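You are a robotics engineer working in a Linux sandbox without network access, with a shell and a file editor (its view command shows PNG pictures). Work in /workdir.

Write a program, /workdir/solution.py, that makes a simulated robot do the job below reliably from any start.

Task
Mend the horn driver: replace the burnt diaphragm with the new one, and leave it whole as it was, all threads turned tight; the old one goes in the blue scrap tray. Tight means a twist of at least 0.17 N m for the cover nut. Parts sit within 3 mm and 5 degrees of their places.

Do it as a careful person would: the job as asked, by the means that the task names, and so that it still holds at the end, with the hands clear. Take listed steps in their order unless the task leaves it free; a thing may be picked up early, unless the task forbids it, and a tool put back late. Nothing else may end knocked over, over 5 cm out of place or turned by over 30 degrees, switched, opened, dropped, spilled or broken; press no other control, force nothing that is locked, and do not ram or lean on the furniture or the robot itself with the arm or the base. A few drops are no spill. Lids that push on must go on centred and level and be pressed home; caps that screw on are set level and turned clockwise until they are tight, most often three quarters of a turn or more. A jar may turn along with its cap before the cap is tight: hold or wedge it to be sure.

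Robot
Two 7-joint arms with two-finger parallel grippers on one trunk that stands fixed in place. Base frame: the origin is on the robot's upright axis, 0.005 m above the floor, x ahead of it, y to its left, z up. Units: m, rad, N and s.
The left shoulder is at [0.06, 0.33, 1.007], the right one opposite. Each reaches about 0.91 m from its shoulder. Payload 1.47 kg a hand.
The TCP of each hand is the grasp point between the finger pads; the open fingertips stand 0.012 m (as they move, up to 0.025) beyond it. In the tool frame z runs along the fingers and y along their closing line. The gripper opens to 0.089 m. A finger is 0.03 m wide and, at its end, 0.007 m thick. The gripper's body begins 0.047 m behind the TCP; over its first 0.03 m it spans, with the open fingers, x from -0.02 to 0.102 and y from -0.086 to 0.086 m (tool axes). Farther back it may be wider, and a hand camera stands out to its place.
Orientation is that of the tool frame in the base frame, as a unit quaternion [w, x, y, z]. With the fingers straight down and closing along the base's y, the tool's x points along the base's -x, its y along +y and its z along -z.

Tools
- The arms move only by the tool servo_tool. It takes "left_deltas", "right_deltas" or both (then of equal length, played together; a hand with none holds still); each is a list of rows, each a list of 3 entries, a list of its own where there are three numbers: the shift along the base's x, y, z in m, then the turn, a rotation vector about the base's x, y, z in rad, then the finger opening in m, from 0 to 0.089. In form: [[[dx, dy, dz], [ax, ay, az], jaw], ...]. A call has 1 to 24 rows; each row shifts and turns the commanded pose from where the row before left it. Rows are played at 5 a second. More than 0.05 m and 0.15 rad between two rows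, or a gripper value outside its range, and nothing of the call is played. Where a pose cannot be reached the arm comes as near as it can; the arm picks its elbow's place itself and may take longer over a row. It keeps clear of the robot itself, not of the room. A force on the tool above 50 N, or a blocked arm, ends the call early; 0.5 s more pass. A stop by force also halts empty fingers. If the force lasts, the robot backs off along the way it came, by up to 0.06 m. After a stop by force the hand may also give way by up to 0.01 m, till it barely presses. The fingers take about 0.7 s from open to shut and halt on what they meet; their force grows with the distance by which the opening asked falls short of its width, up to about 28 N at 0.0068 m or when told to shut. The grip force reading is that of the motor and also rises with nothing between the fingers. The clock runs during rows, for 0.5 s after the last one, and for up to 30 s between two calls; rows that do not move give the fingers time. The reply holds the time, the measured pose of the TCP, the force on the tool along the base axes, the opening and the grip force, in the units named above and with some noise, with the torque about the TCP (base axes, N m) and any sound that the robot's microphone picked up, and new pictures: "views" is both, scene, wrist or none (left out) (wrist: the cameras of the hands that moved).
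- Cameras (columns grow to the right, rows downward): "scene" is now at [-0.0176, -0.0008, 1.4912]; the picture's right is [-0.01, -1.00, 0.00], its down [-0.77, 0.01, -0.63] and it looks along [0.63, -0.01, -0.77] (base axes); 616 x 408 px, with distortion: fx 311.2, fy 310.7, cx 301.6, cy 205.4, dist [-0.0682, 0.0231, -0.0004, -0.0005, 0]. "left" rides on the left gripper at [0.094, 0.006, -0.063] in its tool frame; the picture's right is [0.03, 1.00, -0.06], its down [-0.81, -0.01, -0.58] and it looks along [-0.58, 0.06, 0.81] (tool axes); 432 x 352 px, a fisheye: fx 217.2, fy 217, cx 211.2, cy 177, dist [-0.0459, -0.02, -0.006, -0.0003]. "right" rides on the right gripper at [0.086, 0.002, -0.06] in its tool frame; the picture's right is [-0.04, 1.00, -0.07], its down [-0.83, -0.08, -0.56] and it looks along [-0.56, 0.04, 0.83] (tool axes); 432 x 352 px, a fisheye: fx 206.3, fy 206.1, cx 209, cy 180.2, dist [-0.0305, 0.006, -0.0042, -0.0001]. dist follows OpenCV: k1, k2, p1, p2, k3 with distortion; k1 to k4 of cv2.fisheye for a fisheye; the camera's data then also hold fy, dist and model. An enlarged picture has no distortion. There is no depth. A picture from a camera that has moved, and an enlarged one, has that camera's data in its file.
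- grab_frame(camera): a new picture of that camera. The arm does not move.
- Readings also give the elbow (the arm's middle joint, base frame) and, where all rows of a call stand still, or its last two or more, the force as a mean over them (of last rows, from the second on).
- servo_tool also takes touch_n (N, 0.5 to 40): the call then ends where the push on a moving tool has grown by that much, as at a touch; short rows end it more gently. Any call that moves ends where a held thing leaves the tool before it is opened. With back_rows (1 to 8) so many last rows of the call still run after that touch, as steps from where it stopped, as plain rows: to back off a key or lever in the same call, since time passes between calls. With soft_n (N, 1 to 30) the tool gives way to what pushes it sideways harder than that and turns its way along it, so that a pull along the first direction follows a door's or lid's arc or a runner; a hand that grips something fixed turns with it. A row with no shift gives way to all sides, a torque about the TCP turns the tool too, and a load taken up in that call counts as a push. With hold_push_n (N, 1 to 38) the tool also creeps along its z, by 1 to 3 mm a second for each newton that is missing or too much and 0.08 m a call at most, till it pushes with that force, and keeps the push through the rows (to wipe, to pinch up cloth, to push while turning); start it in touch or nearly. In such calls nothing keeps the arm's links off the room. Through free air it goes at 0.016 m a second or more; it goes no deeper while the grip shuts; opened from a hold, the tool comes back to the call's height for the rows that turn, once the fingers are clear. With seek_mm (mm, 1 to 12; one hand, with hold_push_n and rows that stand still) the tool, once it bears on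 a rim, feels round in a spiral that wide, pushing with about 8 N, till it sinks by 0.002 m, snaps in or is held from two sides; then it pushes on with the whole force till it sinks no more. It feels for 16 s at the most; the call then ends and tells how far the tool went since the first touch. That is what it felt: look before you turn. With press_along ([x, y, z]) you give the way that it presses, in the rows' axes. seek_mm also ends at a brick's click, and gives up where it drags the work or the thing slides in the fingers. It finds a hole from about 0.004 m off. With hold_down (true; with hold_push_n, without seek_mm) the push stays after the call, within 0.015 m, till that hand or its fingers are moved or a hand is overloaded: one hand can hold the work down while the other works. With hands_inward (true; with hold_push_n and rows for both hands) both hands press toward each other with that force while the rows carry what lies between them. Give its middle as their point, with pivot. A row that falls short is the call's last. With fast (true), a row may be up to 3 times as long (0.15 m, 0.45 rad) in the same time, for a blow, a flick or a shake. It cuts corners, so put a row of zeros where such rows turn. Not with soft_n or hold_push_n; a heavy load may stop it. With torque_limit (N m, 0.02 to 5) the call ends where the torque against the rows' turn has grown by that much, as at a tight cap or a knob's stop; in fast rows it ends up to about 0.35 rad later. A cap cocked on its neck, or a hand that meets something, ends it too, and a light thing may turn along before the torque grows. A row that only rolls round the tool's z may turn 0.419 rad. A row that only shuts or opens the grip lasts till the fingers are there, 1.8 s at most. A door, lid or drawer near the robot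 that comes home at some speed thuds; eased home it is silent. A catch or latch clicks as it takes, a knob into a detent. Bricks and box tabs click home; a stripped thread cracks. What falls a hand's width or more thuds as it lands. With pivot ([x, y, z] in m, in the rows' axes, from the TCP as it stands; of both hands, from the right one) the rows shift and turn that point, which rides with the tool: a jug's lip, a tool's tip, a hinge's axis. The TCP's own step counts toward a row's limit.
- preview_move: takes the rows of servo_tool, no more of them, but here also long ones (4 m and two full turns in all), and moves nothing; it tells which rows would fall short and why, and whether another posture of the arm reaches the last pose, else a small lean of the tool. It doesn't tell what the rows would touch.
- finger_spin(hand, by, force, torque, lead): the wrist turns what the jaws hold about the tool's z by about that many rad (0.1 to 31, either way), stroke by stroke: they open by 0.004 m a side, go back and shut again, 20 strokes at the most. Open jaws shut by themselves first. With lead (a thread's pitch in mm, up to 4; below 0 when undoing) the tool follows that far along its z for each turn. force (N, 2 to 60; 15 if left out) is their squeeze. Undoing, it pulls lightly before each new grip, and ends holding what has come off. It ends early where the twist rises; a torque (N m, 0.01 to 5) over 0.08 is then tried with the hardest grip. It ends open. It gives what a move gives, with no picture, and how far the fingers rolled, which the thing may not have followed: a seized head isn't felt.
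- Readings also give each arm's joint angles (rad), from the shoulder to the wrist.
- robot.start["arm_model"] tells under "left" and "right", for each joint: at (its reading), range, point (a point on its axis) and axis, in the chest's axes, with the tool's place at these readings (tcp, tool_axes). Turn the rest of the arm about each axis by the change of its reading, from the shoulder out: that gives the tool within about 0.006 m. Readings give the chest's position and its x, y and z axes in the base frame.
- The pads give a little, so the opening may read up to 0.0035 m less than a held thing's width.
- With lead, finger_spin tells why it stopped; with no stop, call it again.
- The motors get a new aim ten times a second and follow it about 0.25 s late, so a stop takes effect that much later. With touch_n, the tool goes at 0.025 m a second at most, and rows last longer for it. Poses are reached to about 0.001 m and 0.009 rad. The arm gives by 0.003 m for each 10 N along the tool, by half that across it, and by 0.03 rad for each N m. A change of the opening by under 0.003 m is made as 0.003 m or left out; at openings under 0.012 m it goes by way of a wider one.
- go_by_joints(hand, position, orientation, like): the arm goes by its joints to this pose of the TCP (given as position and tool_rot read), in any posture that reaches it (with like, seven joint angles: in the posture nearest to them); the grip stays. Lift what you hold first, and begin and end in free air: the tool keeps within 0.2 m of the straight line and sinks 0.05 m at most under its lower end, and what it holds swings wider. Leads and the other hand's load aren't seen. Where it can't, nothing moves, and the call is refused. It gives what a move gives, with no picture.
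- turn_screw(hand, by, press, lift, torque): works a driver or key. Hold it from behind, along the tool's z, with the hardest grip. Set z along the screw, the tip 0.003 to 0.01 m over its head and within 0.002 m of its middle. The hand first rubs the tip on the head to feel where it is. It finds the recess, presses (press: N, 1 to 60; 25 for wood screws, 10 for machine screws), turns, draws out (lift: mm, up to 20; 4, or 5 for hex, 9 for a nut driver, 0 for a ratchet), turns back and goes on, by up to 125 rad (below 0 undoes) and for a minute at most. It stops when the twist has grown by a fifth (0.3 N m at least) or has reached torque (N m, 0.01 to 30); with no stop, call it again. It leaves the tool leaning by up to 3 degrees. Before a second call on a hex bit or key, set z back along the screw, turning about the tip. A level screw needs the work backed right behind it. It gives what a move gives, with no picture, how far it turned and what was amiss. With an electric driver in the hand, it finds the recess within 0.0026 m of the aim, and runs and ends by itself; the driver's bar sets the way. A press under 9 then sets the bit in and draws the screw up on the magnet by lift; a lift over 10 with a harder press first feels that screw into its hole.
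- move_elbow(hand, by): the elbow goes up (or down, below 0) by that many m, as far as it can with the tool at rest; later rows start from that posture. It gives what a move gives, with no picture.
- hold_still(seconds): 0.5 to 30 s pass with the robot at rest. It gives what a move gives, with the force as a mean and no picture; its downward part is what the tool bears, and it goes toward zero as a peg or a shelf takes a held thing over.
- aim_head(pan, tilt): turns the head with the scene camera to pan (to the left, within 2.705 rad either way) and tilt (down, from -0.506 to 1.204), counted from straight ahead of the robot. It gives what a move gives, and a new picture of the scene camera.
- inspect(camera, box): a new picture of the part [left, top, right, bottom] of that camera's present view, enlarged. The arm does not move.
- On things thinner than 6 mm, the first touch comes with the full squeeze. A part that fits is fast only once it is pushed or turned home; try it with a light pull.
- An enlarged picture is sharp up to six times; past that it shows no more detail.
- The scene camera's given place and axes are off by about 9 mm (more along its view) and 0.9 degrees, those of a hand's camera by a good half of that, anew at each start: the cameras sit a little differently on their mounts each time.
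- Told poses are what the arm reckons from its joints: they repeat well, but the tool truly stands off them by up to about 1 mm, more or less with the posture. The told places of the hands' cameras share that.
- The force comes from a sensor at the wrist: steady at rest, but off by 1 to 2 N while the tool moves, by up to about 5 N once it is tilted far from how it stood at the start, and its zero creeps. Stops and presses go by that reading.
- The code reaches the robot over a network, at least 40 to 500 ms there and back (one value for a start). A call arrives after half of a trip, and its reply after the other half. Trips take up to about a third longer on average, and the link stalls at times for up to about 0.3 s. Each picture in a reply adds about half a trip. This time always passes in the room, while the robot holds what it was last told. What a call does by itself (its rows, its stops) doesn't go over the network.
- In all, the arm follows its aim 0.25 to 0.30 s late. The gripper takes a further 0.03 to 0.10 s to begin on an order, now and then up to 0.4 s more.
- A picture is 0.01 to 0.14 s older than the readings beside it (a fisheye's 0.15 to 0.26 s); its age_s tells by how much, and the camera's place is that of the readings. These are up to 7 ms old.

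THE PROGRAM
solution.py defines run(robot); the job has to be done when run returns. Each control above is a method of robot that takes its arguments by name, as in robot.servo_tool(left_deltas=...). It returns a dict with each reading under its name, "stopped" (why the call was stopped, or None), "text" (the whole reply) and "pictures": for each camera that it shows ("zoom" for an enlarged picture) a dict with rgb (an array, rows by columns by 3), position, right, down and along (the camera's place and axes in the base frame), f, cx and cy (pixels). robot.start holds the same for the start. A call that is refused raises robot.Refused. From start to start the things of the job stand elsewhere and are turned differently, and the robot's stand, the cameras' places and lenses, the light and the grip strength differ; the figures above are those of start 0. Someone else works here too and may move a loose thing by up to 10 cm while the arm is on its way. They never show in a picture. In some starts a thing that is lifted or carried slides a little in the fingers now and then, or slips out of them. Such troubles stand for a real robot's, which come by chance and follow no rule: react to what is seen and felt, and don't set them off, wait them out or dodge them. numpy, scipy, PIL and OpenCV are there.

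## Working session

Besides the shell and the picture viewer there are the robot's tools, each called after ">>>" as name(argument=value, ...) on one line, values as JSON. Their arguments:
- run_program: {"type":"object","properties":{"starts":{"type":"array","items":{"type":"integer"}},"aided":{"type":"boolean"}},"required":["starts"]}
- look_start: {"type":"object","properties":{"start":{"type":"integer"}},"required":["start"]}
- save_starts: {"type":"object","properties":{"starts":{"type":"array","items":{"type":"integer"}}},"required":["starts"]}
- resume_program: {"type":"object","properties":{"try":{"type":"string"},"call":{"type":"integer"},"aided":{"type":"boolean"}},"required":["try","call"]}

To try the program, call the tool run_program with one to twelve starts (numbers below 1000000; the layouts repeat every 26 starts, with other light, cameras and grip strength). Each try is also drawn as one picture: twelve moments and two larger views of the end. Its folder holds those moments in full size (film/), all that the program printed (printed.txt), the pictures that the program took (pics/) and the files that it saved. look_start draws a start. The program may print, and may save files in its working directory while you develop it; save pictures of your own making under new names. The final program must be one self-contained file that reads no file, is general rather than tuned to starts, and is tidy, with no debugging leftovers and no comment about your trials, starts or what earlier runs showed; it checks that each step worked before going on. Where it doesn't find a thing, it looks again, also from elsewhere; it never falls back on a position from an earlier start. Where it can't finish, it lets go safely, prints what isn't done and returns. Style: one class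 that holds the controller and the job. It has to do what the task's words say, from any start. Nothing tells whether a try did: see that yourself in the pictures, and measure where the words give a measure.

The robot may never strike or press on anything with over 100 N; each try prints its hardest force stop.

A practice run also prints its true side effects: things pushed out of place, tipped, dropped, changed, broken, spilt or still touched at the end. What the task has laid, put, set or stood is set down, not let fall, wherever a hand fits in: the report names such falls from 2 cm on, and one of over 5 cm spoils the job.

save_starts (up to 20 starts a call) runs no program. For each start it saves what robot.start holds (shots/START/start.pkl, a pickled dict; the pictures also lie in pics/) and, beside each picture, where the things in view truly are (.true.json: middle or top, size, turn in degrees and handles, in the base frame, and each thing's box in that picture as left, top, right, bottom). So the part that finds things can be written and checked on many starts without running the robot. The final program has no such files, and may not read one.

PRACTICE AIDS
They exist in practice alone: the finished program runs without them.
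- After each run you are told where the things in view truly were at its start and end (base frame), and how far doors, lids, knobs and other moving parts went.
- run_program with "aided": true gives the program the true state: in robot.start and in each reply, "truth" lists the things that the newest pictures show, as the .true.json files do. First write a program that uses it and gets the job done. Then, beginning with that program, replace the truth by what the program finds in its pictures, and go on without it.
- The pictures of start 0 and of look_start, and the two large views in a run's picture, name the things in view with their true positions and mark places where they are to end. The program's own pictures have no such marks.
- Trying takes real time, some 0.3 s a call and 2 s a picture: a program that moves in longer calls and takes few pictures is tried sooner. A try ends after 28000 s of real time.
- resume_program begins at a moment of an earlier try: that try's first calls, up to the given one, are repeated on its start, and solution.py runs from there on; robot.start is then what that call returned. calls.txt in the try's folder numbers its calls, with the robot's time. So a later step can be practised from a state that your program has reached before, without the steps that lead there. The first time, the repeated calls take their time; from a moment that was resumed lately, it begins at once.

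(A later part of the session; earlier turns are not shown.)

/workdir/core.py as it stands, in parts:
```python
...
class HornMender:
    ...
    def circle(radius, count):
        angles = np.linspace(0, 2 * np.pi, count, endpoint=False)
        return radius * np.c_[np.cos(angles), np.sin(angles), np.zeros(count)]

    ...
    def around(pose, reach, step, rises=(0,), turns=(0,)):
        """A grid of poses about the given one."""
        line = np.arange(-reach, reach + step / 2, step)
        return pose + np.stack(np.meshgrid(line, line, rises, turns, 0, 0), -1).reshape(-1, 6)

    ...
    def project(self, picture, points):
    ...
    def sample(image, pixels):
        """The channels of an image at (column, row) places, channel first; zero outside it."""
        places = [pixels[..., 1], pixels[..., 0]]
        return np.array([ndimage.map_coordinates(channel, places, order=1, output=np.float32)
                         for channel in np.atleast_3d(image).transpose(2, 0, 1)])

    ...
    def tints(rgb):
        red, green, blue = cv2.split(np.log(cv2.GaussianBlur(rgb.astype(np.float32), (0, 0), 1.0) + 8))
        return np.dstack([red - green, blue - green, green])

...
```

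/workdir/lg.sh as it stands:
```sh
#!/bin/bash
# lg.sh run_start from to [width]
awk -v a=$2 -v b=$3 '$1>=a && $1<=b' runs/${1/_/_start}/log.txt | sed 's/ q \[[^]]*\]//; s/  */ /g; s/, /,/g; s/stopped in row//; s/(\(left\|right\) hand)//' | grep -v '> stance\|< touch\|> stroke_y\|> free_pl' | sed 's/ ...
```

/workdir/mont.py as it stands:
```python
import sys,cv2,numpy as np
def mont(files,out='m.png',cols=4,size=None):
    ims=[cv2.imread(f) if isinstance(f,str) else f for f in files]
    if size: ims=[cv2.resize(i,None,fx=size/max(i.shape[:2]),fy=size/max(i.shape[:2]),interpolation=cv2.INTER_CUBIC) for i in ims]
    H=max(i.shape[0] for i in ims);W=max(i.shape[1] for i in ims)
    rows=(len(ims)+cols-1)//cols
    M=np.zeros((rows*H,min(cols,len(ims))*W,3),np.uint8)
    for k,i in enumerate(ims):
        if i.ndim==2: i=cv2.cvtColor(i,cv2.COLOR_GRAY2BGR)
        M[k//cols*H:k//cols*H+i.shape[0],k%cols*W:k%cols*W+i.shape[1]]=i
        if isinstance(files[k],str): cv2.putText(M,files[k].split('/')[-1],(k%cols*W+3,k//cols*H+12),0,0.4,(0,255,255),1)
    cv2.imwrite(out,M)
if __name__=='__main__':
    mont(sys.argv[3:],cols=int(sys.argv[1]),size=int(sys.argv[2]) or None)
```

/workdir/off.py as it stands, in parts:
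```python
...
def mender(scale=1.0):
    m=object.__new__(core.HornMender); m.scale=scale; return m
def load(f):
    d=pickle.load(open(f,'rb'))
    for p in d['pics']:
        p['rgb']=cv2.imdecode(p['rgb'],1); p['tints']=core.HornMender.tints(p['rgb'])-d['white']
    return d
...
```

>>> resume_program(try="017_start1", call=371, aided=true)

```text
start 1: the program ran to its end; ended at 1407 s after 191 calls; force stops 0; side effects: none; picture: runs/025_start1/film.png
truly, at the start (base frame, m): horn driver magnet middle [0.718, 0.341, 0.791], turned -91.0 degrees; new diaphragm middle [0.756, 0.23, 0.76], turned 172.0 degrees; throat cover middle [0.717, 0.341, 0.825], turned -91.0 degrees; cover nut middle [0.77, 0.341, 0.827], turned -91.0 degrees; cover nut middle [0.692, 0.387, 0.827], turned -91.0 degrees; cover nut middle [0.691, 0.297, 0.827], turned 77.0 degrees; blue scrap tray top [0.78, 0.077, 0.757], turned -84.0 degrees
truly, at the end (base frame, m): horn driver magnet middle [0.718, 0.342, 0.791], turned -92.0 degrees; throat cover middle [0.718, 0.342, 0.825], turned -92.0 degrees; cover nut middle [0.77, 0.34, 0.827], turned 84.0 degrees; cover nut middle [0.694, 0.388, 0.827], turned 178.0 degrees; cover nut middle [0.69, 0.298, 0.827], turned 111.0 degrees; burnt diaphragm middle [0.78, 0.075, 0.764], turned -85.0 degrees; blue scrap tray top [0.78, 0.077, 0.757], turned -84.0 degrees
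truly, parts that move: supply power switch turns from -11 (shut) to 11 (open) degrees: -11 at the start, -11 to -11 on the way, -11 at the end; supply volts knob turns from -135 (shut) to 135 (open) degrees: -135 at the start, -135 to -135 on the way, -135 at the end
The horn driver is mended.
```

```bash
cd /workdir; cp core.py core_bak25.py; cat core.py dev.py > solution.py; ./lg.sh 025_1 0 200 140 | grep -E "fit#|=====|SETB|tighten" | head -60; df -h . | tail -1
```

```text
 0 911.7 ===== tighten nut 2
 2 916.3 fit#1 search nut 2 (0,1) [ 0.7027 0.3404 0.8188 -0.0131 0. 0. ] score 0.59 err [-52.3 -0.6 -0.2] tilt 0
 6 927.1 fit#2 examine nut 2 (0,1,2,4,5) [ 0.7085 0.3487 0.8079 -0.0131 0.9363 -0.2715] score 0.31 err [-46.5 7.7 -11.1] tilt 0
 6 927.1 fit#3 search nut 2 (0,1) [ 0.6513 0.4141 0.7522 -0.0131 0. 0. ] score 0.50 err [4.3 3.1 4.2] tilt 90
 11 949.9 fit#4 examine nut 2 (0,1,2,4,5) [ 0.6408 0.4169 0.7632 -0.0131 1.0275 1.2467] score 0.52 err [-6.2 5.9 15.2] tilt 90
 24 989.9 fit#5 sight nut 2 (0,1) [0.7425 0.1869 0.7522 0.6503 0. 0. ] score 0.37 err [0.5 0.9 6.2] tilt 54
 27 996.2 fit#6 search nut 2 (0,1) [0.7365 0.1872 0.7565 0.6503 0.1598 0.9263] score 0.88 err [-5.5 1.2 10.5] tilt 54
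 31 1006.3 fit#7 examine nut 2 (0,1,2,4,5) [0.7362 0.1876 0.7584 0.6503 0.1759 0.934 ] score 0.71 err [-5.8 1.6 12.4] tilt 54
 44 1046.8 fit#8 sight nut 2 (0,1) [0.736 0.1862 0.7522 0.6473 0. 0. ] score 0.84 err [-0. 1.2 -0.8] tilt 0
 47 1052.5 fit#9 search nut 2 (0,1) [0.737 0.1853 0.7522 0.6473 0. 0. ] score 0.94 err [ 1. 0.3 -0.8] tilt 0
 51 1062.5 fit#10 examine nut 2 (0,1,2,4,5) [ 0.7362 0.1853 0.7532 0.6473 -0.0123 0.0007] score 0.80 err [0.2 0.3 0.2] tilt 0
 53 1069.2 fit#11 check_driver magnet (0,1,3) [ 0.7035 0.3426 0.7522 -0.0237 0. 0. ] score 0.86 err [0.5 0.6 0.2] tilt 0
 56 1077.8 fit#12 sight nut 2 (0,1) [0.7368 0.1868 0.7522 0.6473 0. 0. ] score 0.73 err [ 0.8 1.8 -0.8] tilt 0
 65 1101.3 fit#13 sight_held nut 2 (0,1,2,4,5) [ 0.6776 0.3886 0.8393 -1.0571 0.0001 0.018 ] score 0.74 err [ 0.6 -0.4 0.3] tilt 0
 65 1101.3 fit#14 sight_held nut 2 (0,1) [ 0.6789 0.3877 0.8383 -1.0571 0. 0. ] score 0.72 err [ 1.9 -1.3 -0.7] tilt 0
 99 1205.3 > tighten left
 117 1228.2 < tighten True
 120 1232.0 fit#15 fasten nut 2 (0,1,2) [ 0.6783 0.3875 0.8188 -0.0237 0. 0. ] score 0.82 err [ 0.3 -0.5 -0.2] tilt 0
 120 1232.0 ===== tighten nut 3
 123 1236.2 fit#16 check_driver magnet (0,1,3) [ 0.7041 0.342 0.7522 -0.0287 0. 0. ] score 0.83 err [1.1 0. 0.2] tilt 0
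 126 1245.2 fit#17 sight nut 3 (0,1) [ 0.6811 0.0693 0.7522 -0.7973 0. 0. ] score 0.82 err [ 0.1 -0.7 -0.8] tilt 0
 134 1261.2 fit#18 sight_held nut 3 (0,1,2,4,5) [ 0.6761 0.2984 0.8387 -0.2637 0.0122 0.0147] score 0.73 err [ 0.1 -0.6 0.7] tilt 0
 134 1261.2 fit#19 sight_held nut 3 (0,1) [ 0.6768 0.2977 0.8382 -0.2637 0. 0. ] score 0.72 err [ 0.8 -1.3 0.2] tilt 0
 159 1351.1 > tighten left
 164 1357.8 < tighten True
 167 1361.7 fit#20 fasten nut 3 (0,1,2) [ 0.6765 0.2968 0.8185 -0.0287 0. 0. ] score 0.79 err [ 0.5 -0.2 -0.5] tilt 0
 167 1361.7 ===== put the driver back in its place
 170 1365.8 fit#21 check_driver magnet (0,1,3) [ 0.7039 0.3424 0.7522 -0.0344 0. 0. ] score 0.86 err [0.9 0.4 0.2] tilt 0
 173 1371.5 fit#22 sight cover (0,1) [ 0.7041 0.3421 0.8128 -0.0344 0. 0. ] score 0.50 err [ 1.1 0.1 -0.2] tilt 0
 186 1397.3 fit#23 check_driver magnet (0,1,3) [ 0.7187 0.3419 0.7522 -0.0529 0. 0. ] score 0.81 err [ 0.7 -0.1 0.2] tilt 0
 186 1397.3 ===== see that the burnt diaphragm is still in the tray
 191 1404.3 fit#24 check_scrapped burnt diaphragm (0,1) [0.7779 0.0843 0.7562 0.1031 0. 0. ] score 0.49 err [-2.1 9.3 -0.8] tilt 0
 191 1404.3 ===== clear the hands
 191 1404.3 ===== clear the hands
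/dev/vda        252G  4.3G   77G   6% /
```

>>> run_program(starts=[2,6,8,0,3,11,12], aided=true)

```text
start 2: the program ran to its end; ended at 1021 s after 465 calls; force stops 0; side effects: none; picture: runs/026_start2/film.png
truly, at the start (base frame, m): horn driver magnet middle [0.648, 0.218, 0.792], turned -121.0 degrees; new diaphragm middle [0.598, 0.066, 0.762], turned 151.0 degrees; throat cover middle [0.647, 0.218, 0.825], turned -121.0 degrees; cover nut middle [0.691, 0.191, 0.827], turned -121.0 degrees; cover nut middle [0.649, 0.268, 0.827], turned -121.0 degrees; cover nut middle [0.603, 0.193, 0.827], turned -121.0 degrees; blue scrap tray top [0.661, -0.077, 0.759], turned -64.0 degrees; blue scrap tray middle [0.661, -0.077, 0.765], turned -64.0 degrees; spirit bottle cap middle [0.83, 0.457, 0.885], turned -68.0 degrees; steel dish middle [0.748, 0.332, 0.772], turned -108.0 degrees; brown capacitor middle [0.774, -0.037, 0.771], turned -111.0 degrees; cleaning spirit bottle middle [0.83, 0.457, 0.822], turned -68.0 degrees; supply power switch middle [0.845, 0.365, 0.816], turned to -11.0 degrees (shut -11.0, open 11.0); black capacitor middle [0.797, -0.101, 0.768], turned -27.0 degrees; green capacitor middle [0.807, -0.054, 0.765], turned -83.0 degrees; supply volts knob middle [0.853, 0.3, 0.813], turned to -135.0 degrees (shut -135.0, open 135.0)
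truly, at the end (base frame, m): horn driver magnet middle [0.647, 0.219, 0.792], turned -121.0 degrees; new diaphragm middle [0.647, 0.22, 0.805], turned 170.0 degrees; spacer ring middle [0.648, 0.22, 0.81], turned -121.0 degrees; throat cover middle [0.648, 0.22, 0.825], turned -121.0 degrees; cover nut middle [0.691, 0.193, 0.827], turned 84.0 degrees; cover nut middle [0.648, 0.269, 0.827], turned 52.0 degrees; cover nut middle [0.603, 0.195, 0.827], turned 31.0 degrees; burnt diaphragm middle [0.662, -0.076, 0.766], turned -78.0 degrees; blue scrap tray top [0.661, -0.077, 0.759], turned -64.0 degrees
truly, parts that move: supply power switch turns from -11 (shut) to 11 (open) degrees: -11 at the start, -11 to -11 on the way, -11 at the end; supply volts knob turns from -135 (shut) to 135 (open) degrees: -135 at the start, -135 to -135 on the way, -135 at the end; test fan turns from 0 (shut) to 360 (open) degrees: 0 at the start, 0 to 0 on the way, 0 at the end
185 469.1 pick ('the new diaphragm is not where it was')
The horn driver is mended.

start 6: the program ran to its end; ended at 1237 s after 515 calls; force stops 0; side effects: none; picture: runs/026_start6/film.png
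truly, at the start (base frame, m): horn driver magnet middle [0.657, 0.377, 0.793], turned -88.0 degrees; new diaphragm middle [0.63, 0.176, 0.762], turned -56.0 degrees; throat cover middle [0.657, 0.377, 0.826], turned -88.0 degrees; cover nut middle [0.708, 0.379, 0.828], turned 56.0 degrees; cover nut middle [0.63, 0.42, 0.827], turned -88.0 degrees; cover nut middle [0.633, 0.332, 0.828], turned 115.0 degrees; blue scrap tray top [0.756, 0.069, 0.759], turned -93.0 degrees
truly, at the end (base frame, m): horn driver magnet middle [0.657, 0.378, 0.793], turned -87.0 degrees; new diaphragm middle [0.657, 0.377, 0.805], turned -18.0 degrees; spacer ring middle [0.657, 0.378, 0.81], turned -88.0 degrees; throat cover middle [0.656, 0.378, 0.826], turned -87.0 degrees; cover nut middle [0.708, 0.38, 0.827], turned 17.0 degrees; cover nut middle [0.629, 0.421, 0.827], turned 39.0 degrees; cover nut middle [0.634, 0.332, 0.827], turned -61.0 degrees; burnt diaphragm middle [0.757, 0.07, 0.766], turned -123.0 degrees; blue scrap tray top [0.756, 0.069, 0.759], turned -93.0 degrees
truly, parts that move: supply volts knob turns from -135 (shut) to 135 (open) degrees: -135 at the start, -135 to -135 on the way, -135 at the end; supply power switch turns from -11 (shut) to 11 (open) degrees: -11 at the start, -11 to -11 on the way, -11 at the end; test fan turns from 0 (shut) to 360 (open) degrees: 0 at the start, 0 to 0 on the way, 0 at the end
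184 509.1 pick ('the new diaphragm is not where it was')
290 730.0 pick ('the cover is not where it was')
The horn driver is mended.

start 8: the program ran to its end; ended at 1187 s after 458 calls; force stops 0; side effects: none; picture: runs/026_start8/film.png
truly, at the start (base frame, m): horn driver magnet middle [0.694, 0.128, 0.8], turned -36.0 degrees; new diaphragm middle [0.621, -0.083, 0.768], turned -44.0 degrees; throat cover middle [0.694, 0.128, 0.834], turned -36.0 degrees; cover nut middle [0.724, 0.171, 0.836], turned 66.0 degrees; cover nut middle [0.642, 0.134, 0.836], turned -36.0 degrees; cover nut middle [0.716, 0.081, 0.836], turned 57.0 degrees; blue scrap tray top [0.74, -0.114, 0.765], turned -89.0 degrees; steel dish middle [0.796, 0.367, 0.78], turned -49.0 degrees; blue scrap tray middle [0.74, -0.114, 0.772], turned -89.0 degrees; spirit bottle cap middle [0.856, 0.515, 0.891], turned -61.0 degrees
truly, at the end (base frame, m): horn driver magnet middle [0.693, 0.129, 0.8], turned -35.0 degrees; new diaphragm middle [0.694, 0.128, 0.813], turned -80.0 degrees; throat cover middle [0.694, 0.129, 0.834], turned -35.0 degrees; cover nut middle [0.724, 0.172, 0.836], turned -131.0 degrees; cover nut middle [0.641, 0.134, 0.836], turned 131.0 degrees; cover nut middle [0.715, 0.081, 0.836], turned 92.0 degrees; burnt diaphragm middle [0.738, -0.114, 0.772], turned 54.0 degrees; blue scrap tray top [0.74, -0.114, 0.765], turned -89.0 degrees
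truly, parts that move: supply volts knob turns from -135 (shut) to 135 (open) degrees: -135 at the start, -135 to -135 on the way, -135 at the end; supply power switch turns from -11 (shut) to 11 (open) degrees: -11 at the start, -11 to -11 on the way, -11 at the end; test fan turns from 0 (shut) to 360 (open) degrees: -0 at the start, -0 to -0 on the way, -0 at the end
196 556.1 pick ('the burnt diaphragm is not where it was')
The horn driver is mended.

start 0: the program ran to its end; ended at 961 s after 457 calls; force stops 0; side effects: none; picture: runs/026_start0/film.png
truly, at the start (base frame, m): horn driver magnet middle [0.604, 0.22, 0.794], turned -137.0 degrees; new diaphragm middle [0.635, 0.013, 0.762], turned -174.0 degrees; throat cover middle [0.603, 0.22, 0.827], turned -137.0 degrees; cover nut middle [0.639, 0.182, 0.829], turned -137.0 degrees; cover nut middle [0.619, 0.269, 0.829], turned -137.0 degrees; cover nut middle [0.553, 0.208, 0.829], turned -34.0 degrees; blue scrap tray top [0.648, -0.153, 0.759], turned -106.0 degrees; spirit bottle cap middle [0.812, 0.396, 0.885], turned -111.0 degrees; cleaning spirit bottle middle [0.812, 0.396, 0.822], turned -111.0 degrees; steel dish middle [0.753, 0.267, 0.771], turned -36.0 degrees; blue scrap tray middle [0.648, -0.153, 0.767], turned -106.0 degrees
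truly, at the end (base frame, m): horn driver magnet middle [0.603, 0.22, 0.794], turned -137.0 degrees; new diaphragm middle [0.604, 0.219, 0.806], turned 178.0 degrees; spacer ring middle [0.604, 0.219, 0.811], turned -137.0 degrees; throat cover middle [0.604, 0.22, 0.827], turned -138.0 degrees; cover nut middle [0.639, 0.182, 0.829], turned 34.0 degrees; cover nut middle [0.619, 0.269, 0.829], turned 97.0 degrees; cover nut middle [0.553, 0.208, 0.829], turned 115.0 degrees; burnt diaphragm middle [0.646, -0.153, 0.766], turned -121.0 degrees; blue scrap tray top [0.648, -0.153, 0.759], turned -106.0 degrees
truly, parts that move: supply volts knob turns from -135 (shut) to 135 (open) degrees: -135 at the start, -135 to -135 on the way, -135 at the end; supply power switch turns from -11 (shut) to 11 (open) degrees: -11 at the start, -11 to -11 on the way, -11 at the end
The horn driver is mended.

start 3: the program ran to its end; ended at 1014 s after 434 calls; force stops 0; side effects: none; picture: runs/026_start3/film.png
truly, at the start (base frame, m): horn driver magnet middle [0.605, 0.109, 0.794], turned -84.0 degrees; new diaphragm middle [0.602, -0.171, 0.763], turned 151.0 degrees; throat cover middle [0.605, 0.109, 0.828], turned -84.0 degrees; cover nut middle [0.657, 0.114, 0.829], turned -84.0 degrees; cover nut middle [0.575, 0.151, 0.831], turned 3.0 degrees; cover nut middle [0.584, 0.061, 0.83], turned -110.0 degrees; blue scrap tray top [0.706, -0.103, 0.759], turned -155.0 degrees; blue scrap tray middle [0.706, -0.103, 0.766], turned -155.0 degrees
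truly, at the end (base frame, m): horn driver magnet middle [0.605, 0.109, 0.794], turned -84.0 degrees; new diaphragm middle [0.604, 0.109, 0.807], turned -169.0 degrees; spacer ring middle [0.605, 0.109, 0.812], turned -84.0 degrees; throat cover middle [0.604, 0.109, 0.828], turned -85.0 degrees; cover nut middle [0.656, 0.114, 0.829], turned 36.0 degrees; cover nut middle [0.574, 0.151, 0.829], turned -63.0 degrees; cover nut middle [0.583, 0.061, 0.829], turned 42.0 degrees; burnt diaphragm middle [0.704, -0.099, 0.766], turned -140.0 degrees; blue scrap tray top [0.706, -0.103, 0.759], turned -155.0 degrees
truly, parts that move: supply volts knob turns from -135 (shut) to 135 (open) degrees: -135 at the start, -135 to -135 on the way, -135 at the end; supply power switch turns from -11 (shut) to 11 (open) degrees: -11 at the start, -11 to -11 on the way, -11 at the end
The horn driver is mended.

start 11: the program ran to its end; ended at 951 s after 442 calls; force stops 0; side effects: none; picture: runs/026_start11/film.png
truly, at the start (base frame, m): horn driver magnet middle [0.628, 0.26, 0.803], turned -41.0 degrees; new diaphragm middle [0.73, -0.055, 0.771], turned 40.0 degrees; throat cover middle [0.628, 0.26, 0.838], turned -41.0 degrees; cover nut middle [0.663, 0.3, 0.839], turned -41.0 degrees; cover nut middle [0.576, 0.27, 0.839], turned 45.0 degrees; cover nut middle [0.645, 0.21, 0.841], turned 59.0 degrees; blue scrap tray top [0.626, -0.09, 0.768], turned 19.0 degrees; blue scrap tray middle [0.626, -0.09, 0.774], turned 19.0 degrees; spirit bottle cap middle [0.778, 0.459, 0.894], turned -64.0 degrees; steel dish middle [0.743, 0.349, 0.783], turned -68.0 degrees; cleaning spirit bottle middle [0.778, 0.459, 0.831], turned -64.0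 degrees; insulating tape middle [0.775, 0.071, 0.773], turned -79.0 degrees; brown capacitor middle [0.797, -0.043, 0.78], turned -105.0 degrees; green capacitor middle [0.779, -0.123, 0.774], turned -57.0 degrees
truly, at the end (base frame, m): horn driver magnet middle [0.627, 0.261, 0.803], turned -40.0 degrees; new diaphragm middle [0.627, 0.26, 0.816], turned 126.0 degrees; spacer ring middle [0.627, 0.261, 0.821], turned -60.0 degrees; throat cover middle [0.627, 0.26, 0.838], turned -40.0 degrees; cover nut middle [0.662, 0.301, 0.839], turned -106.0 degrees; cover nut middle [0.575, 0.27, 0.839], turned -15.0 degrees; cover nut middle [0.645, 0.211, 0.839], turned -67.0 degrees; burnt diaphragm middle [0.628, -0.091, 0.775], turned -161.0 degrees; blue scrap tray top [0.626, -0.09, 0.768], turned 19.0 degrees
truly, parts that move: supply power switch turns from -11 (shut) to 11 (open) degrees: -11 at the start, -11 to -11 on the way, -11 at the end; supply volts knob turns from -135 (shut) to 135 (open) degrees: -135 at the start, -135 to -135 on the way, -135 at the end
276 607.5 pick ('the nut 1 is not where it was')
The horn driver is mended.

start 12: the program ran to its end; ended at 977 s after 415 calls; force stops 0; side effects: none; picture: runs/026_start12/film.png
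truly, at the start (base frame, m): horn driver magnet middle [0.602, 0.329, 0.806], turned -124.0 degrees; new diaphragm middle [0.633, 0.128, 0.774], turned -37.0 degrees; throat cover middle [0.602, 0.33, 0.84], turned -124.0 degrees; cover nut middle [0.645, 0.3, 0.841], turned -124.0 degrees; cover nut middle [0.606, 0.382, 0.841], turned -124.0 degrees; cover nut middle [0.555, 0.306, 0.842], turned 30.0 degrees; blue scrap tray top [0.743, 0.032, 0.771], turned 136.0 degrees; blue scrap tray middle [0.743, 0.032, 0.778], turned 136.0 degrees
truly, at the end (base frame, m): horn driver magnet middle [0.602, 0.329, 0.806], turned -124.0 degrees; new diaphragm middle [0.601, 0.33, 0.819], turned -48.0 degrees; spacer ring middle [0.602, 0.329, 0.824], turned -50.0 degrees; throat cover middle [0.601, 0.329, 0.84], turned -124.0 degrees; cover nut middle [0.645, 0.3, 0.841], turned 94.0 degrees; cover nut middle [0.605, 0.382, 0.841], turned -58.0 degrees; cover nut middle [0.554, 0.307, 0.841], turned 80.0 degrees; burnt diaphragm middle [0.744, 0.032, 0.778], turned -135.0 degrees; blue scrap tray top [0.743, 0.032, 0.771], turned 136.0 degrees
truly, parts that move: supply volts knob turns from -135 (shut) to 135 (open) degrees: -135 at the start, -135 to -135 on the way, -135 at the end; supply power switch turns from -11 (shut) to 11 (open) degrees: -11 at the start, -11 to -11 on the way, -11 at the end
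The horn driver is mended.
```

```bash
cd /workdir; cp core.py core_bak26.py; for x in "2 180 196" "6 180 196" "6 286 300" "8 190 215" "11 272 288"; do set -- $x; echo "--- $1"; ./lg.sh 026_$1 $2 $3 150 | grep -E "fit#|=====|SETB|touch_n"; done
```

```text
--- 2
 182 460.6 ===== fit the new diaphragm
 184 469.1 . l 5 {'touch_n': 6} [0.8235,0.109,0.8009] F [0.3,0.4,0.2] w 0.0623 0.2 
 185 469.1 fit#43 sight new diaphragm (0,1) [0.8108 0.1029 0.7543 0. 0. 0. ] score 0.20 err [212.8 36.9 -0.7] tilt 0
 185 469.1 SETBACK pick RuntimeError('the new diaphragm is not where it was')
 190 475.7 fit#44 search new diaphragm (0,1) [0.803 0.1116 0.7543 0. 0. 0. ] score 0.72 err [205. 45.6 -0.7] tilt 0
 194 482.7 fit#45 examine new diaphragm (0,1,2,4,5) [ 0.8028 0.1091 0.7699 0. 0.3676 -0.2292] score 0.30 err [204.8 43.1 14.9] tilt 0
--- 6
 181 500.1 ===== fit the new diaphragm
 183 509.1 . l 5 {'touch_n': 6} [0.814,0.283,0.7993] F [-0.1,0.3,-0.1] w 0.0632 0.1 
 184 509.1 fit#43 sight new diaphragm (0,1) [0.7898 0.2679 0.7543 0. 0. 0. ] score 0.25 err [159.8 91.9 -0.7] tilt 0
 184 509.1 SETBACK pick RuntimeError('the new diaphragm is not where it was')
 189 517.2 fit#44 search new diaphragm (0,1) [0.7958 0.2772 0.7543 0. 0. 0. ] score 0.71 err [165.8 101.2 -0.7] tilt 0
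 193 525.1 fit#45 examine new diaphragm (0,1,2,4,5) [0.7883 0.2808 0.7584 0. 0.404 0.4021] score 0.37 err [158.3 104.8 3.4] tilt 0
--- 6
 287 721.5 fit#66 check_driver magnet (0,1,3) [0.6573 0.3781 0.7543 0.0516 0. 0. ] score 0.86 err [ 0.3 1.1 -0.7] tilt 0
 289 730.0 . l 5 {'touch_n': 6} [0.5864,0.5349,0.8111] F [-0.4,0.0,0.0] w 0.044 0.1 
 290 730.0 fit#67 sight cover (0,1) [0.6046 0.5429 0.7543 0.0503 0. 0. ] score 0.04 err [-15.4 -50.1 -0.7] tilt 0
 290 730.0 fit#68 sight cover (0,1,3) [ 0.6067 0.5442 0.7543 -0.7851 0. 0. ] score 0.06 err [-13.3 -48.8 -0.7] tilt 0
 290 730.0 SETBACK pick RuntimeError('the cover is not where it was')
 295 738.1 fit#69 search cover (0,1) [0.6197 0.594 0.7543 0.0503 0. 0. ] score 0.94 err [-0.3 1. -0.7] tilt 0
 295 738.1 fit#70 search cover (0,1,3) [0.6197 0.594 0.7543 0.0526 0. 0. ] score 0.94 err [-0.3 1. -0.7] tilt 0
 299 749.1 fit#71 examine cover (0,1,2,4,5) [0.6202 0.5942 0.754 0.0503 0.0002 0.0005] score 0.68 err [ 0.2 1.2 -1. ] tilt 0
 299 749.1 fit#72 examine cover (0,1,2,4,5,3) [0.6202 0.5942 0.754 0.0516 0.0003 0.0003] score 0.68 err [ 0.2 1.2 -1. ] tilt 0
--- 8
 190 543.5 fit#46 sight_marks burnt diaphragm (0,1,2) [0.6358 0.0061 0.7658 0.9573 0. 0. ] score 0.58 err [0.8 2.1 4.8] tilt 0
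 193 547.9 fit#47 sight_marks burnt diaphragm (0,1,2) [0.6349 0.0071 0.767 0.9573 0. 0. ] score 0.56 err [-0.1 3.1 6. ] tilt 0
 195 556.1 . r 5 {'touch_n': 6} [0.6359,0.0031,0.8024] F [-0.1,-0.1,-0.2] w 0.0648 0.1 
 196 556.1 fit#48 sight burnt diaphragm (0,1) [0.6407 0.0071 0.7611 0.9573 0. 0. ] score 0.07 err [-53.3 22.1 0.1] tilt 0
 196 556.1 SETBACK pick RuntimeError('the burnt diaphragm is not where it was')
 204 575.6 fit#49 search burnt diaphragm (0,1) [ 0.6944 -0.0151 0.7611 0.9573 0. 0. ] score 0.71 err [ 0.4 -0.1 0.1] tilt 0
 208 583.6 fit#50 examine burnt diaphragm (0,1,2,4,5) [ 0.6935 -0.0153 0.7617 0.9573 0.0123 -0.0127] score 0.55 err [-0.5 -0.3 0.7] tilt 0
 212 596.0 fit#51 from_head new diaphragm (0,1) [ 0.619 -0.0817 0.7611 0. 0. 0. ] score 0.89 err [-2. 1.3 0.1] tilt 0
--- 11
 273 599.9 fit#67 check_driver magnet (0,1,3) [0.6275 0.2614 0.7632 0.8753 0. 0. ] score 0.77 err [-0.5 0.4 -0.8] tilt 0
 275 607.5 . l 5 {'touch_n': 6} [0.6453,0.4188,0.8131] F [-0.6,0.0,0.7] w 0.0335 0.3 
 276 607.5 SETBACK pick RuntimeError('the nut 1 is not where it was')
 281 614.4 fit#68 search nut 1 (0,1) [0.5549 0.3784 0.7632 0.6127 0. 0. ] score 0.85 err [-0.1 -0.6 -0.8] tilt 0
 285 626.2 fit#69 examine nut 1 (0,1,2,4,5) [ 0.5553 0.3797 0.7641 0.6127 0.0165 -0.0112] score 0.73 err [0.3 0.7 0.1] tilt 0
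 287 631.5 fit#70 check_driver magnet (0,1,3) [0.6275 0.2614 0.7632 0.8749 0. 0. ] score 0.79 err [-0.5 0.4 -0.8] tilt 0
```

```bash
cd /workdir; cat tw.sh; ls runs | tail -12; diff <(cat core.py dev.py) solution.py && echo same
```

```text
#!/bin/bash
# tw.sh run from to : z, Fz, Mz, width
./lg.sh $1 $2 $3 400 | python3 -c "
import sys,re
for l in sys.stdin:
    m=re.search(r'^ *(\d+) .* \. . (\d+) (\{.*\}) \[.*?,.*?,(.*?)\] F \[(.*?)\] M \[.*?,.*?,(.*?)\] w (\S+) (\S+)(.*)',l)
    if not m:
        if '< tighten' in l or '=====' in l or 'SETBACK' in l or '< lower' in l: print('\n'+l.strip()[:100])
        continue
    if 'torque' in m[3]: print('\n[%s z%s F%s M%s%s]'%(m[1],m[4],m[5],m[6],m[9][:4]),end=' ')
    elif float(m[8])>5 and m[3]=='{}': print(m[6],end=' ')
"
021_start1
022_start1
023_start1
024_start1
025_start1
026_start0
026_start11
026_start12
026_start2
026_start3
026_start6
026_start8
same
```

```bash
cd /workdir; for k in 2 6; do echo "--- $k"; grep "from_head new" runs/026_start$k/log.txt | cut -c1-170;  ./lg.sh 026_$k 193 250 150 | grep -E "fit#|=====|SETB|> pick|> put"; done; python3 off.py 4 330 026_2:43,44,45 026_6:43,44,45
```

```text
--- 2
  28   57.2  fit#23 from_head new diaphragm (0, 1) [0.8221 0.1098 0.7543 0.     0.     0.    ] score 0.89 err [224.1  43.8  -0.7] tilt 0
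 194 482.7 fit#45 examine new diaphragm (0,1,2,4,5) [ 0.8028 0.1091 0.7699 0. 0.3676 -0.2292] score 0.30 err [204.8 43.1 14.9] tilt 0
 198 491.3 fit#46 search new diaphragm (0,1) [0.8202 0.1082 0.7543 0. 0. 0. ] score 0.49 err [222.2 42.2 -0.7] tilt 0
 203 502.4 fit#47 examine new diaphragm (0,1,2,4,5) [0.7983 0.1159 0.759 0. 0.5111 0.336 ] score 0.29 err [200.3 49.9 4. ] tilt 0
 203 502.4 fit#48 search new diaphragm (0,1) [0.785 0.0993 0.7543 0. 0. 0. ] score 0.33 err [187. 33.3 -0.7] tilt 0
 205 508.8 fit#49 search new diaphragm (0,1) [0.5984 0.067 0.7543 0. 0. 0. ] score 0.93 err [ 0.4 1. -0.7] tilt 0
 209 516.1 fit#50 examine new diaphragm (0,1,2,4,5) [0.5972 0.0666 0.7542 0. 0.0187 0.0005] score 0.73 err [-0.8 0.6 -0.8] tilt 0
 211 522.1 fit#51 check_driver magnet (0,1,3) [ 0.6474 0.2182 0.7543 -0.538 0. 0. ] score 0.70 err [-0.6 0.2 -0.7] tilt 0
 211 522.1 > pick left new diaphragm
 214 531.3 fit#52 sight new diaphragm (0,1) [0.5976 0.0658 0.7543 0. 0. 0. ] score 0.69 err [-0.4 -0.2 -0.7] tilt 0
 223 546.1 fit#53 sight_held new diaphragm (0,1,2,4,5) [0.6478 0.2178 0.8369 0.3441 0.0147 0.007 ] score 0.68 err [ 0.8 -0.2 -0.1] tilt 0
 223 546.1 fit#54 sight_held new diaphragm (0,1) [0.6475 0.2178 0.8363 0.3441 0. 0. ] score 0.56 err [ 0.5 -0.2 -0.7] tilt 0
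 232 559.7 fit#55 check_seated new diaphragm (0,1,4,5) [ 0.6474 0.2186 0.7972 -0.538 0.0148 0.0164] score 0.80 err [-0.6 -0.4 -0.8] tilt 0
 235 562.7 fit#56 check_driver magnet (0,1,3) [ 0.6474 0.2186 0.7543 -0.538 0. 0. ] score 0.80 err [-0.6 0.6 -0.7] tilt 0
 235 562.7 ===== fit the spacer ring
 237 564.8 fit#57 check_driver magnet (0,1,3) [ 0.6473 0.2184 0.7543 -0.5374 0. 0. ] score 0.79 err [-0.7 0.4 -0.7] tilt 0
 237 564.8 > pick left spacer ring
 240 573.1 fit#58 sight spacer ring (0,1) [ 0.7109 0.0701 0.7543 -0.5382 0. 0. ] score 0.62 err [-0.1 0.1 -0.7] tilt 0
 248 586.6 fit#59 sight_held spacer ring (0,1,2,4,5) [ 0.6484 0.2181 0.8377 -0.528 0.0036 0.0031] score 0.63 err [ 0.4 -0.9 -0.3] tilt 0
 248 586.6 fit#60 sight_held spacer ring (0,1) [ 0.6477 0.2184 0.8371 -0.528 0. 0. ] score 0.58 err [-0.3 -0.6 -0.9] tilt 0
--- 6
  28   62.7  fit#23 from_head new diaphragm (0, 1) [0.811  0.2823 0.7543 0.     0.     0.    ] score 0.79 err [181.  106.3  -0.7] tilt 0
 193 525.1 fit#45 examine new diaphragm (0,1,2,4,5) [0.7883 0.2808 0.7584 0. 0.404 0.4021] score 0.37 err [158.3 104.8 3.4] tilt 0
 197 535.5 fit#46 search new diaphragm (0,1) [0.8035 0.2771 0.7543 0. 0. 0. ] score 0.56 err [173.5 101.1 -0.7] tilt 0
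 202 547.4 fit#47 examine new diaphragm (0,1,2,4,5) [0.7882 0.2807 0.7583 0. 0.4037 0.3906] score 0.36 err [158.2 104.7 3.3] tilt 0
 202 547.4 fit#48 search new diaphragm (0,1) [0.7791 0.265 0.7543 0. 0. 0. ] score 0.37 err [149.1 89. -0.7] tilt 0
 206 560.8 fit#49 examine new diaphragm (0,1,2,4,5) [0.7915 0.2838 0.7564 0. 0.601 0.1382] score 0.32 err [161.5 107.8 1.4] tilt 0
 208 568.9 fit#50 search new diaphragm (0,1) [0.7949 0.2748 0.7543 0. 0. 0. ] score 0.65 err [164.9 98.8 -0.7] tilt 0
 212 576.9 fit#51 examine new diaphragm (0,1,2,4,5) [0.7883 0.2799 0.7579 0. 0.313 0.3841] score 0.34 err [158.3 103.9 2.9] tilt 0
 222 587.7 fit#52 search new diaphragm (0,1) [0.6328 0.1775 0.7543 0. 0. 0. ] score 0.93 err [ 2.8 1.5 -0.7] tilt 0
 227 605.1 fit#53 examine new diaphragm (0,1,2,4,5) [0.6302 0.1764 0.7531 0. 0.0176 0.0155] score 0.69 err [ 0.2 0.4 -1.9] tilt 0
 229 612.1 fit#54 check_driver magnet (0,1,3) [0.6577 0.3777 0.7543 0.0522 0. 0. ] score 0.77 err [ 0.7 0.7 -0.7] tilt 0
 229 612.1 > pick left new diaphragm
 232 622.1 fit#55 sight new diaphragm (0,1) [0.6314 0.1756 0.7543 0. 0. 0. ] score 0.78 err [ 1.4 -0.4 -0.7] tilt 0
 241 640.4 fit#56 sight_held new diaphragm (0,1,2,4,5) [ 0.6584 0.3781 0.8378 0.659 -0.0028 0.0024] score 0.70 err [ 1.4 0.1 -0.2] tilt 0
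 241 640.4 fit#57 sight_held new diaphragm (0,1) [0.6582 0.3781 0.8376 0.659 0. 0. ] score 0.68 err [ 1.2 0.1 -0.4] tilt 0
```

View /workdir/m.png

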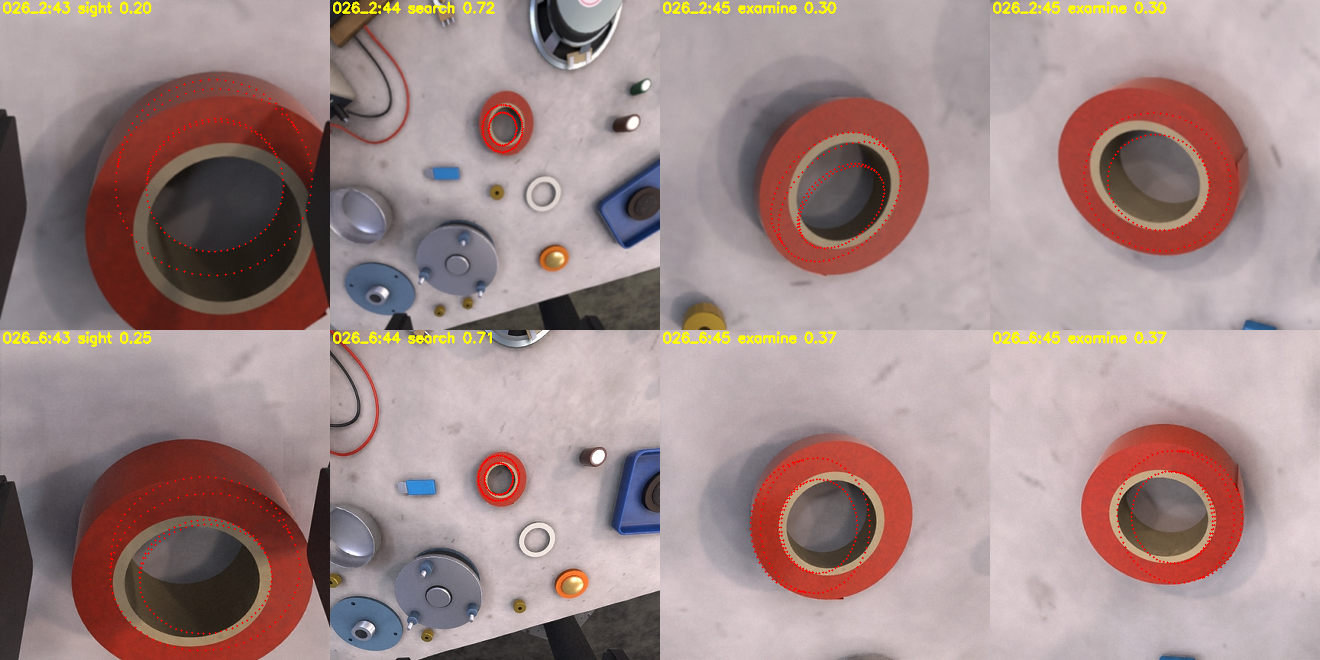

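```bash
cd /workdir; cat colst.py; grep -n "'orange'" core_bak17.py; ls shots | wc -l; ls shots/52 shots/52/pics; python3 -c "
import json;d=json.load(open('shots/52/pics/000_scene.true.json'));print(type(d)); 
L=d if isinstance(d,list) else d.get('things',d)
for t in L:
    if 'tape' in t['name'] or 'new' in t['name']: print(t)
print([t['name'] for t in L])"
```

```text
import pickle,json,glob,os,numpy as np,cv2,core
from off import mender
from multiprocessing import Pool
def one(s):
    st=pickle.load(open(f'shots/{s}/start.pkl','rb')); out=[]
    for cam,p in st['pictures'].items():
        T=json.load(open(f'shots/{s}/pics/000_{cam}.true.json'))['things']
        m=mender(1.0); t=m.tints(p['rgb']); tt=t.reshape(-1,3); tt=tt[(np.abs(tt[:,:2])<0.3).all(1)]
        white=np.median(tt[tt[:,2]>np.percentile(tt[:,2],88)],0); t=t-white
        out.append((s,cam,'white',white,0,0))
        for x in T:
            k={'throat cover':(core.COVER,0.028),'new diaphragm':(core.DIAPHRAGM,0.022)}.get(x['name'])
            if k and 'centre' in x:
                tubes=np.array(k[0]); m.scale=x['size'][0]/(0.126 if k[0] is core.COVER else 0.051)
                g=np.r_[x['centre'][:2],x['foot_top_z'][0],np.radians(x['yaw']+90),0,0]
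                pose,sc=m.fit([p],tubes[:3],m.around(g,0.04,0.002),slack=0.002)
                px=m.project(p,(m.circle(k[1],16)+tubes[0,3]*core.UP)*m.scale+pose[:3])
                out.append((s,cam,x['name'],np.median(m.sample(t,px),1),sc,0))
            if x['name']=='blue scrap tray' and 'box' in x and 'size' in x:
                b=np.maximum(x['box'],0); c=t[b[1]:b[3],b[0]:b[2]].reshape(-1,3); c=c[(c[:,1]-c[:,0]>0.25)&(c[:,2]>-2.2)]
                if len(c)>150: out.append((s,cam,'tray',np.median(c,0),1,len(c)))
    return out
if __name__=='__main__':
    R=sum(Pool(4).map(one,sorted(map(int,os.listdir('shots')))),[]); pickle.dump(R,open('colst.pkl','wb'))
    np.set_printoptions(precision=2,suppress=True)
    for n in ('white','throat cover','new diaphragm','tray'):
        for cam in ('scene','left','right'):
            r=[x for x in R if x[2]==n and x[1]==cam and (x[4]>0.55 or n=='white')]
            if not r: continue
            v=np.array([x[3] for x in r]); v=np.c_[v,v[:,1]-v[:,0]]
            print(n,cam,len(r),*[np.percentile(v[:,i],[0,5,50,95,100]) for i in range(4)])
34:    'orange': lambda red, blue, light: (red > 0.3) & (blue < -0.15),
67:        self.new = self.new_part('new diaphragm', DIAPHRAGM, 'orange', 0.022, 0.052, 0.0018, (0, 0, PLATE_TOP))
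73
shots/52:
pics
start.pkl

shots/52/pics:
000_left.json
000_left.png
000_left.true.json
000_right.json
000_right.png
000_right.true.json
000_scene.json
000_scene.png
000_scene.true.json
<class 'dict'>
{'name': 'new diaphragm', 'centre': [0.635, 0.013, 0.762], 'size': [0.052, 0.052, 0.014], 'yaw': -174.0, 'tilt': 0, 'foot_top_z': [0.755, 0.769], 'box': [313, 268, 329, 283]}
['horn driver magnet', 'new diaphragm', 'throat cover', 'cover nut', 'cover nut', 'cover nut', 'blue scrap tray', 'steel dish', 'spirit bottle cap', 'blue scrap tray', 'cleaning spirit bottle', 'blue memory stick']
```

```bash
cd /workdir; cat > col2.py <<'EOF'
from off import *
import json,os
from multiprocessing import Pool
def ring(m,p,t,pose):
    px=m.project(p,(m.circle(0.022,16)+0.0086*core.UP)*m.scale+pose[:3]); return m.sample(t,px).T
def shot(s):
    st=pickle.load(open(f'shots/{s}/start.pkl','rb')); out=[]
    for cam,p in st['pictures'].items():
        T=json.load(open(f'shots/{s}/pics/000_{cam}.true.json'))['things']
        m=mender(1.0); t=m.tints(p['rgb']); tt=t.reshape(-1,3); tt=tt[(np.abs(tt[:,:2])<0.3).all(1)]
        white=np.median(tt[tt[:,2]>np.percentile(tt[:,2],88)],0); t=t-white
        for x in T:
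            if x['name']=='new diaphragm' and 'centre' in x:
                m.scale=x['size'][0]/0.051
                pose,sc=m.fit([p],np.array(core.DIAPHRAGM),m.around(np.r_[x['centre'][:2],x['foot_top_z'][0],0,0,0],0.03,0.002),slack=0.002)
                if sc>0.55 and cam!='scene': out.append(('dia',cam,s,ring(m,p,t,pose)))
            if 'tape' in x['name'] and 'box' in x:
                b=np.maximum(x['box'],0); c=t[b[1]:b[3],b[0]:b[2]].reshape(-1,3); c=c[c[:,0]>0.25]
                if len(c)>30: out.append(('tape',cam,s,c))
    return out
def fit(f):
    d=pickle.load(open(f,'rb'))
    if d.get('part')!='new diaphragm' or 'white' not in d: return []
    d=load(f); m=mender(d['scale']); T=[t for t in d['truth'] if t['name']=='new diaphragm' and 'centre' in t]
    if not T: return []
    e=np.linalg.norm(d['pose'][:2]-T[0]['centre'][:2]); p=d['pics'][-1]; c=ring(m,p,p['tints'],d['pose'])
    return [('dia' if e<0.015 else 'tape',d['who'],f,c if e<0.015 else c[c[:,0]>0.25])]
if __name__=='__main__':
    P=Pool(2); R=sum(P.map(shot,sorted(map(int,os.listdir('shots')))),[])+sum(P.map(fit,glob.glob('runs/0[12]*/f[0-9]*.pkl')),[])
    pickle.dump(R,open('col2.pkl','wb')); np.set_printoptions(precision=2)
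    for key in sorted({r[:2] for r in R}):
        v=np.array([np.median(np.c_[r[3],r[3][:,1]/r[3][:,0]],0) for r in R if r[:2]==key and len(r[3])])
        print(key,len(v),*[np.percentile(v[:,i],[0,50,100]) for i in range(4)])
    for k in (0.3,0.4,0.5,0.6):
        g=lambda c:((c[:,0]>0.2)&(c[:,1]<-k*c[:,0])).mean()
        print(k,np.sort([g(r[3]) for r in R if r[0]=='dia'])[:8],np.sort([g(r[3]) for r in R if r[0]=='tape' and len(r[3])])[-8:])
EOF
python3 col2.py
```

```text
('dia', 'calibrate') 5 [0.47 0.5  0.55] [-0.61 -0.45 -0.4 ] [-0.63 -0.43 -0.41] [-1.11 -0.89 -0.85]
('dia', 'check_seated') 20 [0.49 0.62 0.71] [-1.21 -0.83 -0.25] [-0.96 -0.75 -0.59] [-1.95 -1.2  -0.44]
('dia', 'examine') 2 [0.52 0.55 0.57] [-0.73 -0.62 -0.51] [-0.7  -0.63 -0.55] [-1.4  -1.13 -0.86]
('dia', 'from_head') 31 [0.42 0.47 0.54] [-0.57 -0.34 -0.25] [-0.57 -0.47 -0.21] [-1.29 -0.71 -0.57]
('dia', 'left') 70 [0.12 0.34 0.46] [-0.48 -0.29 -0.16] [-0.57 -0.23 -0.04] [-1.54 -0.95 -0.56]
('dia', 'right') 69 [0.24 0.36 0.53] [-0.48 -0.32 -0.17] [-0.61 -0.35 -0.16] [-1.77 -0.9  -0.41]
('dia', 'search') 2 [0.49 0.52 0.54] [-0.7  -0.63 -0.56] [-0.59 -0.54 -0.49] [-1.42 -1.24 -1.05]
('dia', 'sight') 42 [0.44 0.66 0.72] [-1.23 -0.72 -0.19] [-1.14 -0.82 -0.49] [-1.88 -1.18 -0.37]
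('dia', 'sight_held') 38 [0.47 0.6  0.7 ] [-0.96 -0.68 -0.18] [-1.22 -0.98 -0.73] [-1.6  -1.04 -0.36]
('tape', 'check_seated') 2 [0.66 0.67 0.67] [-0.62 -0.62 -0.62] [-0.81 -0.77 -0.73] [-0.93 -0.93 -0.93]
('tape', 'examine') 7 [0.69 1.04 1.06] [-0.74 -0.16 -0.13] [-1.38 -1.33 -0.7 ] [-1.07 -0.16 -0.15]
('tape', 'from_head') 3 [0.35 0.45 0.46] [-0.39 -0.17 -0.14] [-0.74 -0.72 -0.45] [-0.91 -0.48 -0.3 ]
('tape', 'left') 2 [0.46 0.47 0.47] [-0.09 -0.05 -0.01] [-0.97 -0.88 -0.79] [-0.14 -0.08 -0.03]
('tape', 'right') 4 [0.5  0.57 0.58] [-0.07 -0.06 -0.02] [-0.84 -0.83 -0.71] [-0.09 -0.07 -0.04]
('tape', 'scene') 4 [0.47 0.49 0.52] [-0.02 -0.01 -0.  ] [-1.25 -1.09 -0.87] [-0.04 -0.03 -0.01]
('tape', 'search') 8 [0.51 0.79 0.91] [-0.67 -0.17 -0.14] [-1.33 -1.13 -0.61] [-0.98 -0.22 -0.15]
('tape', 'sight') 3 [0.68 0.83 0.92] [-0.68 -0.18 -0.17] [-1.67 -1.44 -0.95] [-1.01 -0.21 -0.19]
('tape', 'sight_held') 4 [0.65 0.65 0.66] [-0.57 -0.54 -0.51] [-1.16 -1.03 -1.  ] [-0.86 -0.81 -0.76]
0.3 [0.38 0.44 0.5  0.56 0.62 0.62 0.62 0.62] [1. 1. 1. 1. 1. 1. 1. 1.]
0.4 [0.25 0.31 0.38 0.38 0.44 0.5  0.5  0.56] [1. 1. 1. 1. 1. 1. 1. 1.]
0.5 [0.   0.12 0.12 0.25 0.38 0.38 0.38 0.44] [1. 1. 1. 1. 1. 1. 1. 1.]
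0.6 [0.   0.   0.12 0.12 0.12 0.25 0.31 0.31] [0.88 0.88 1.   1.   1.   1.   1.   1.  ]
```

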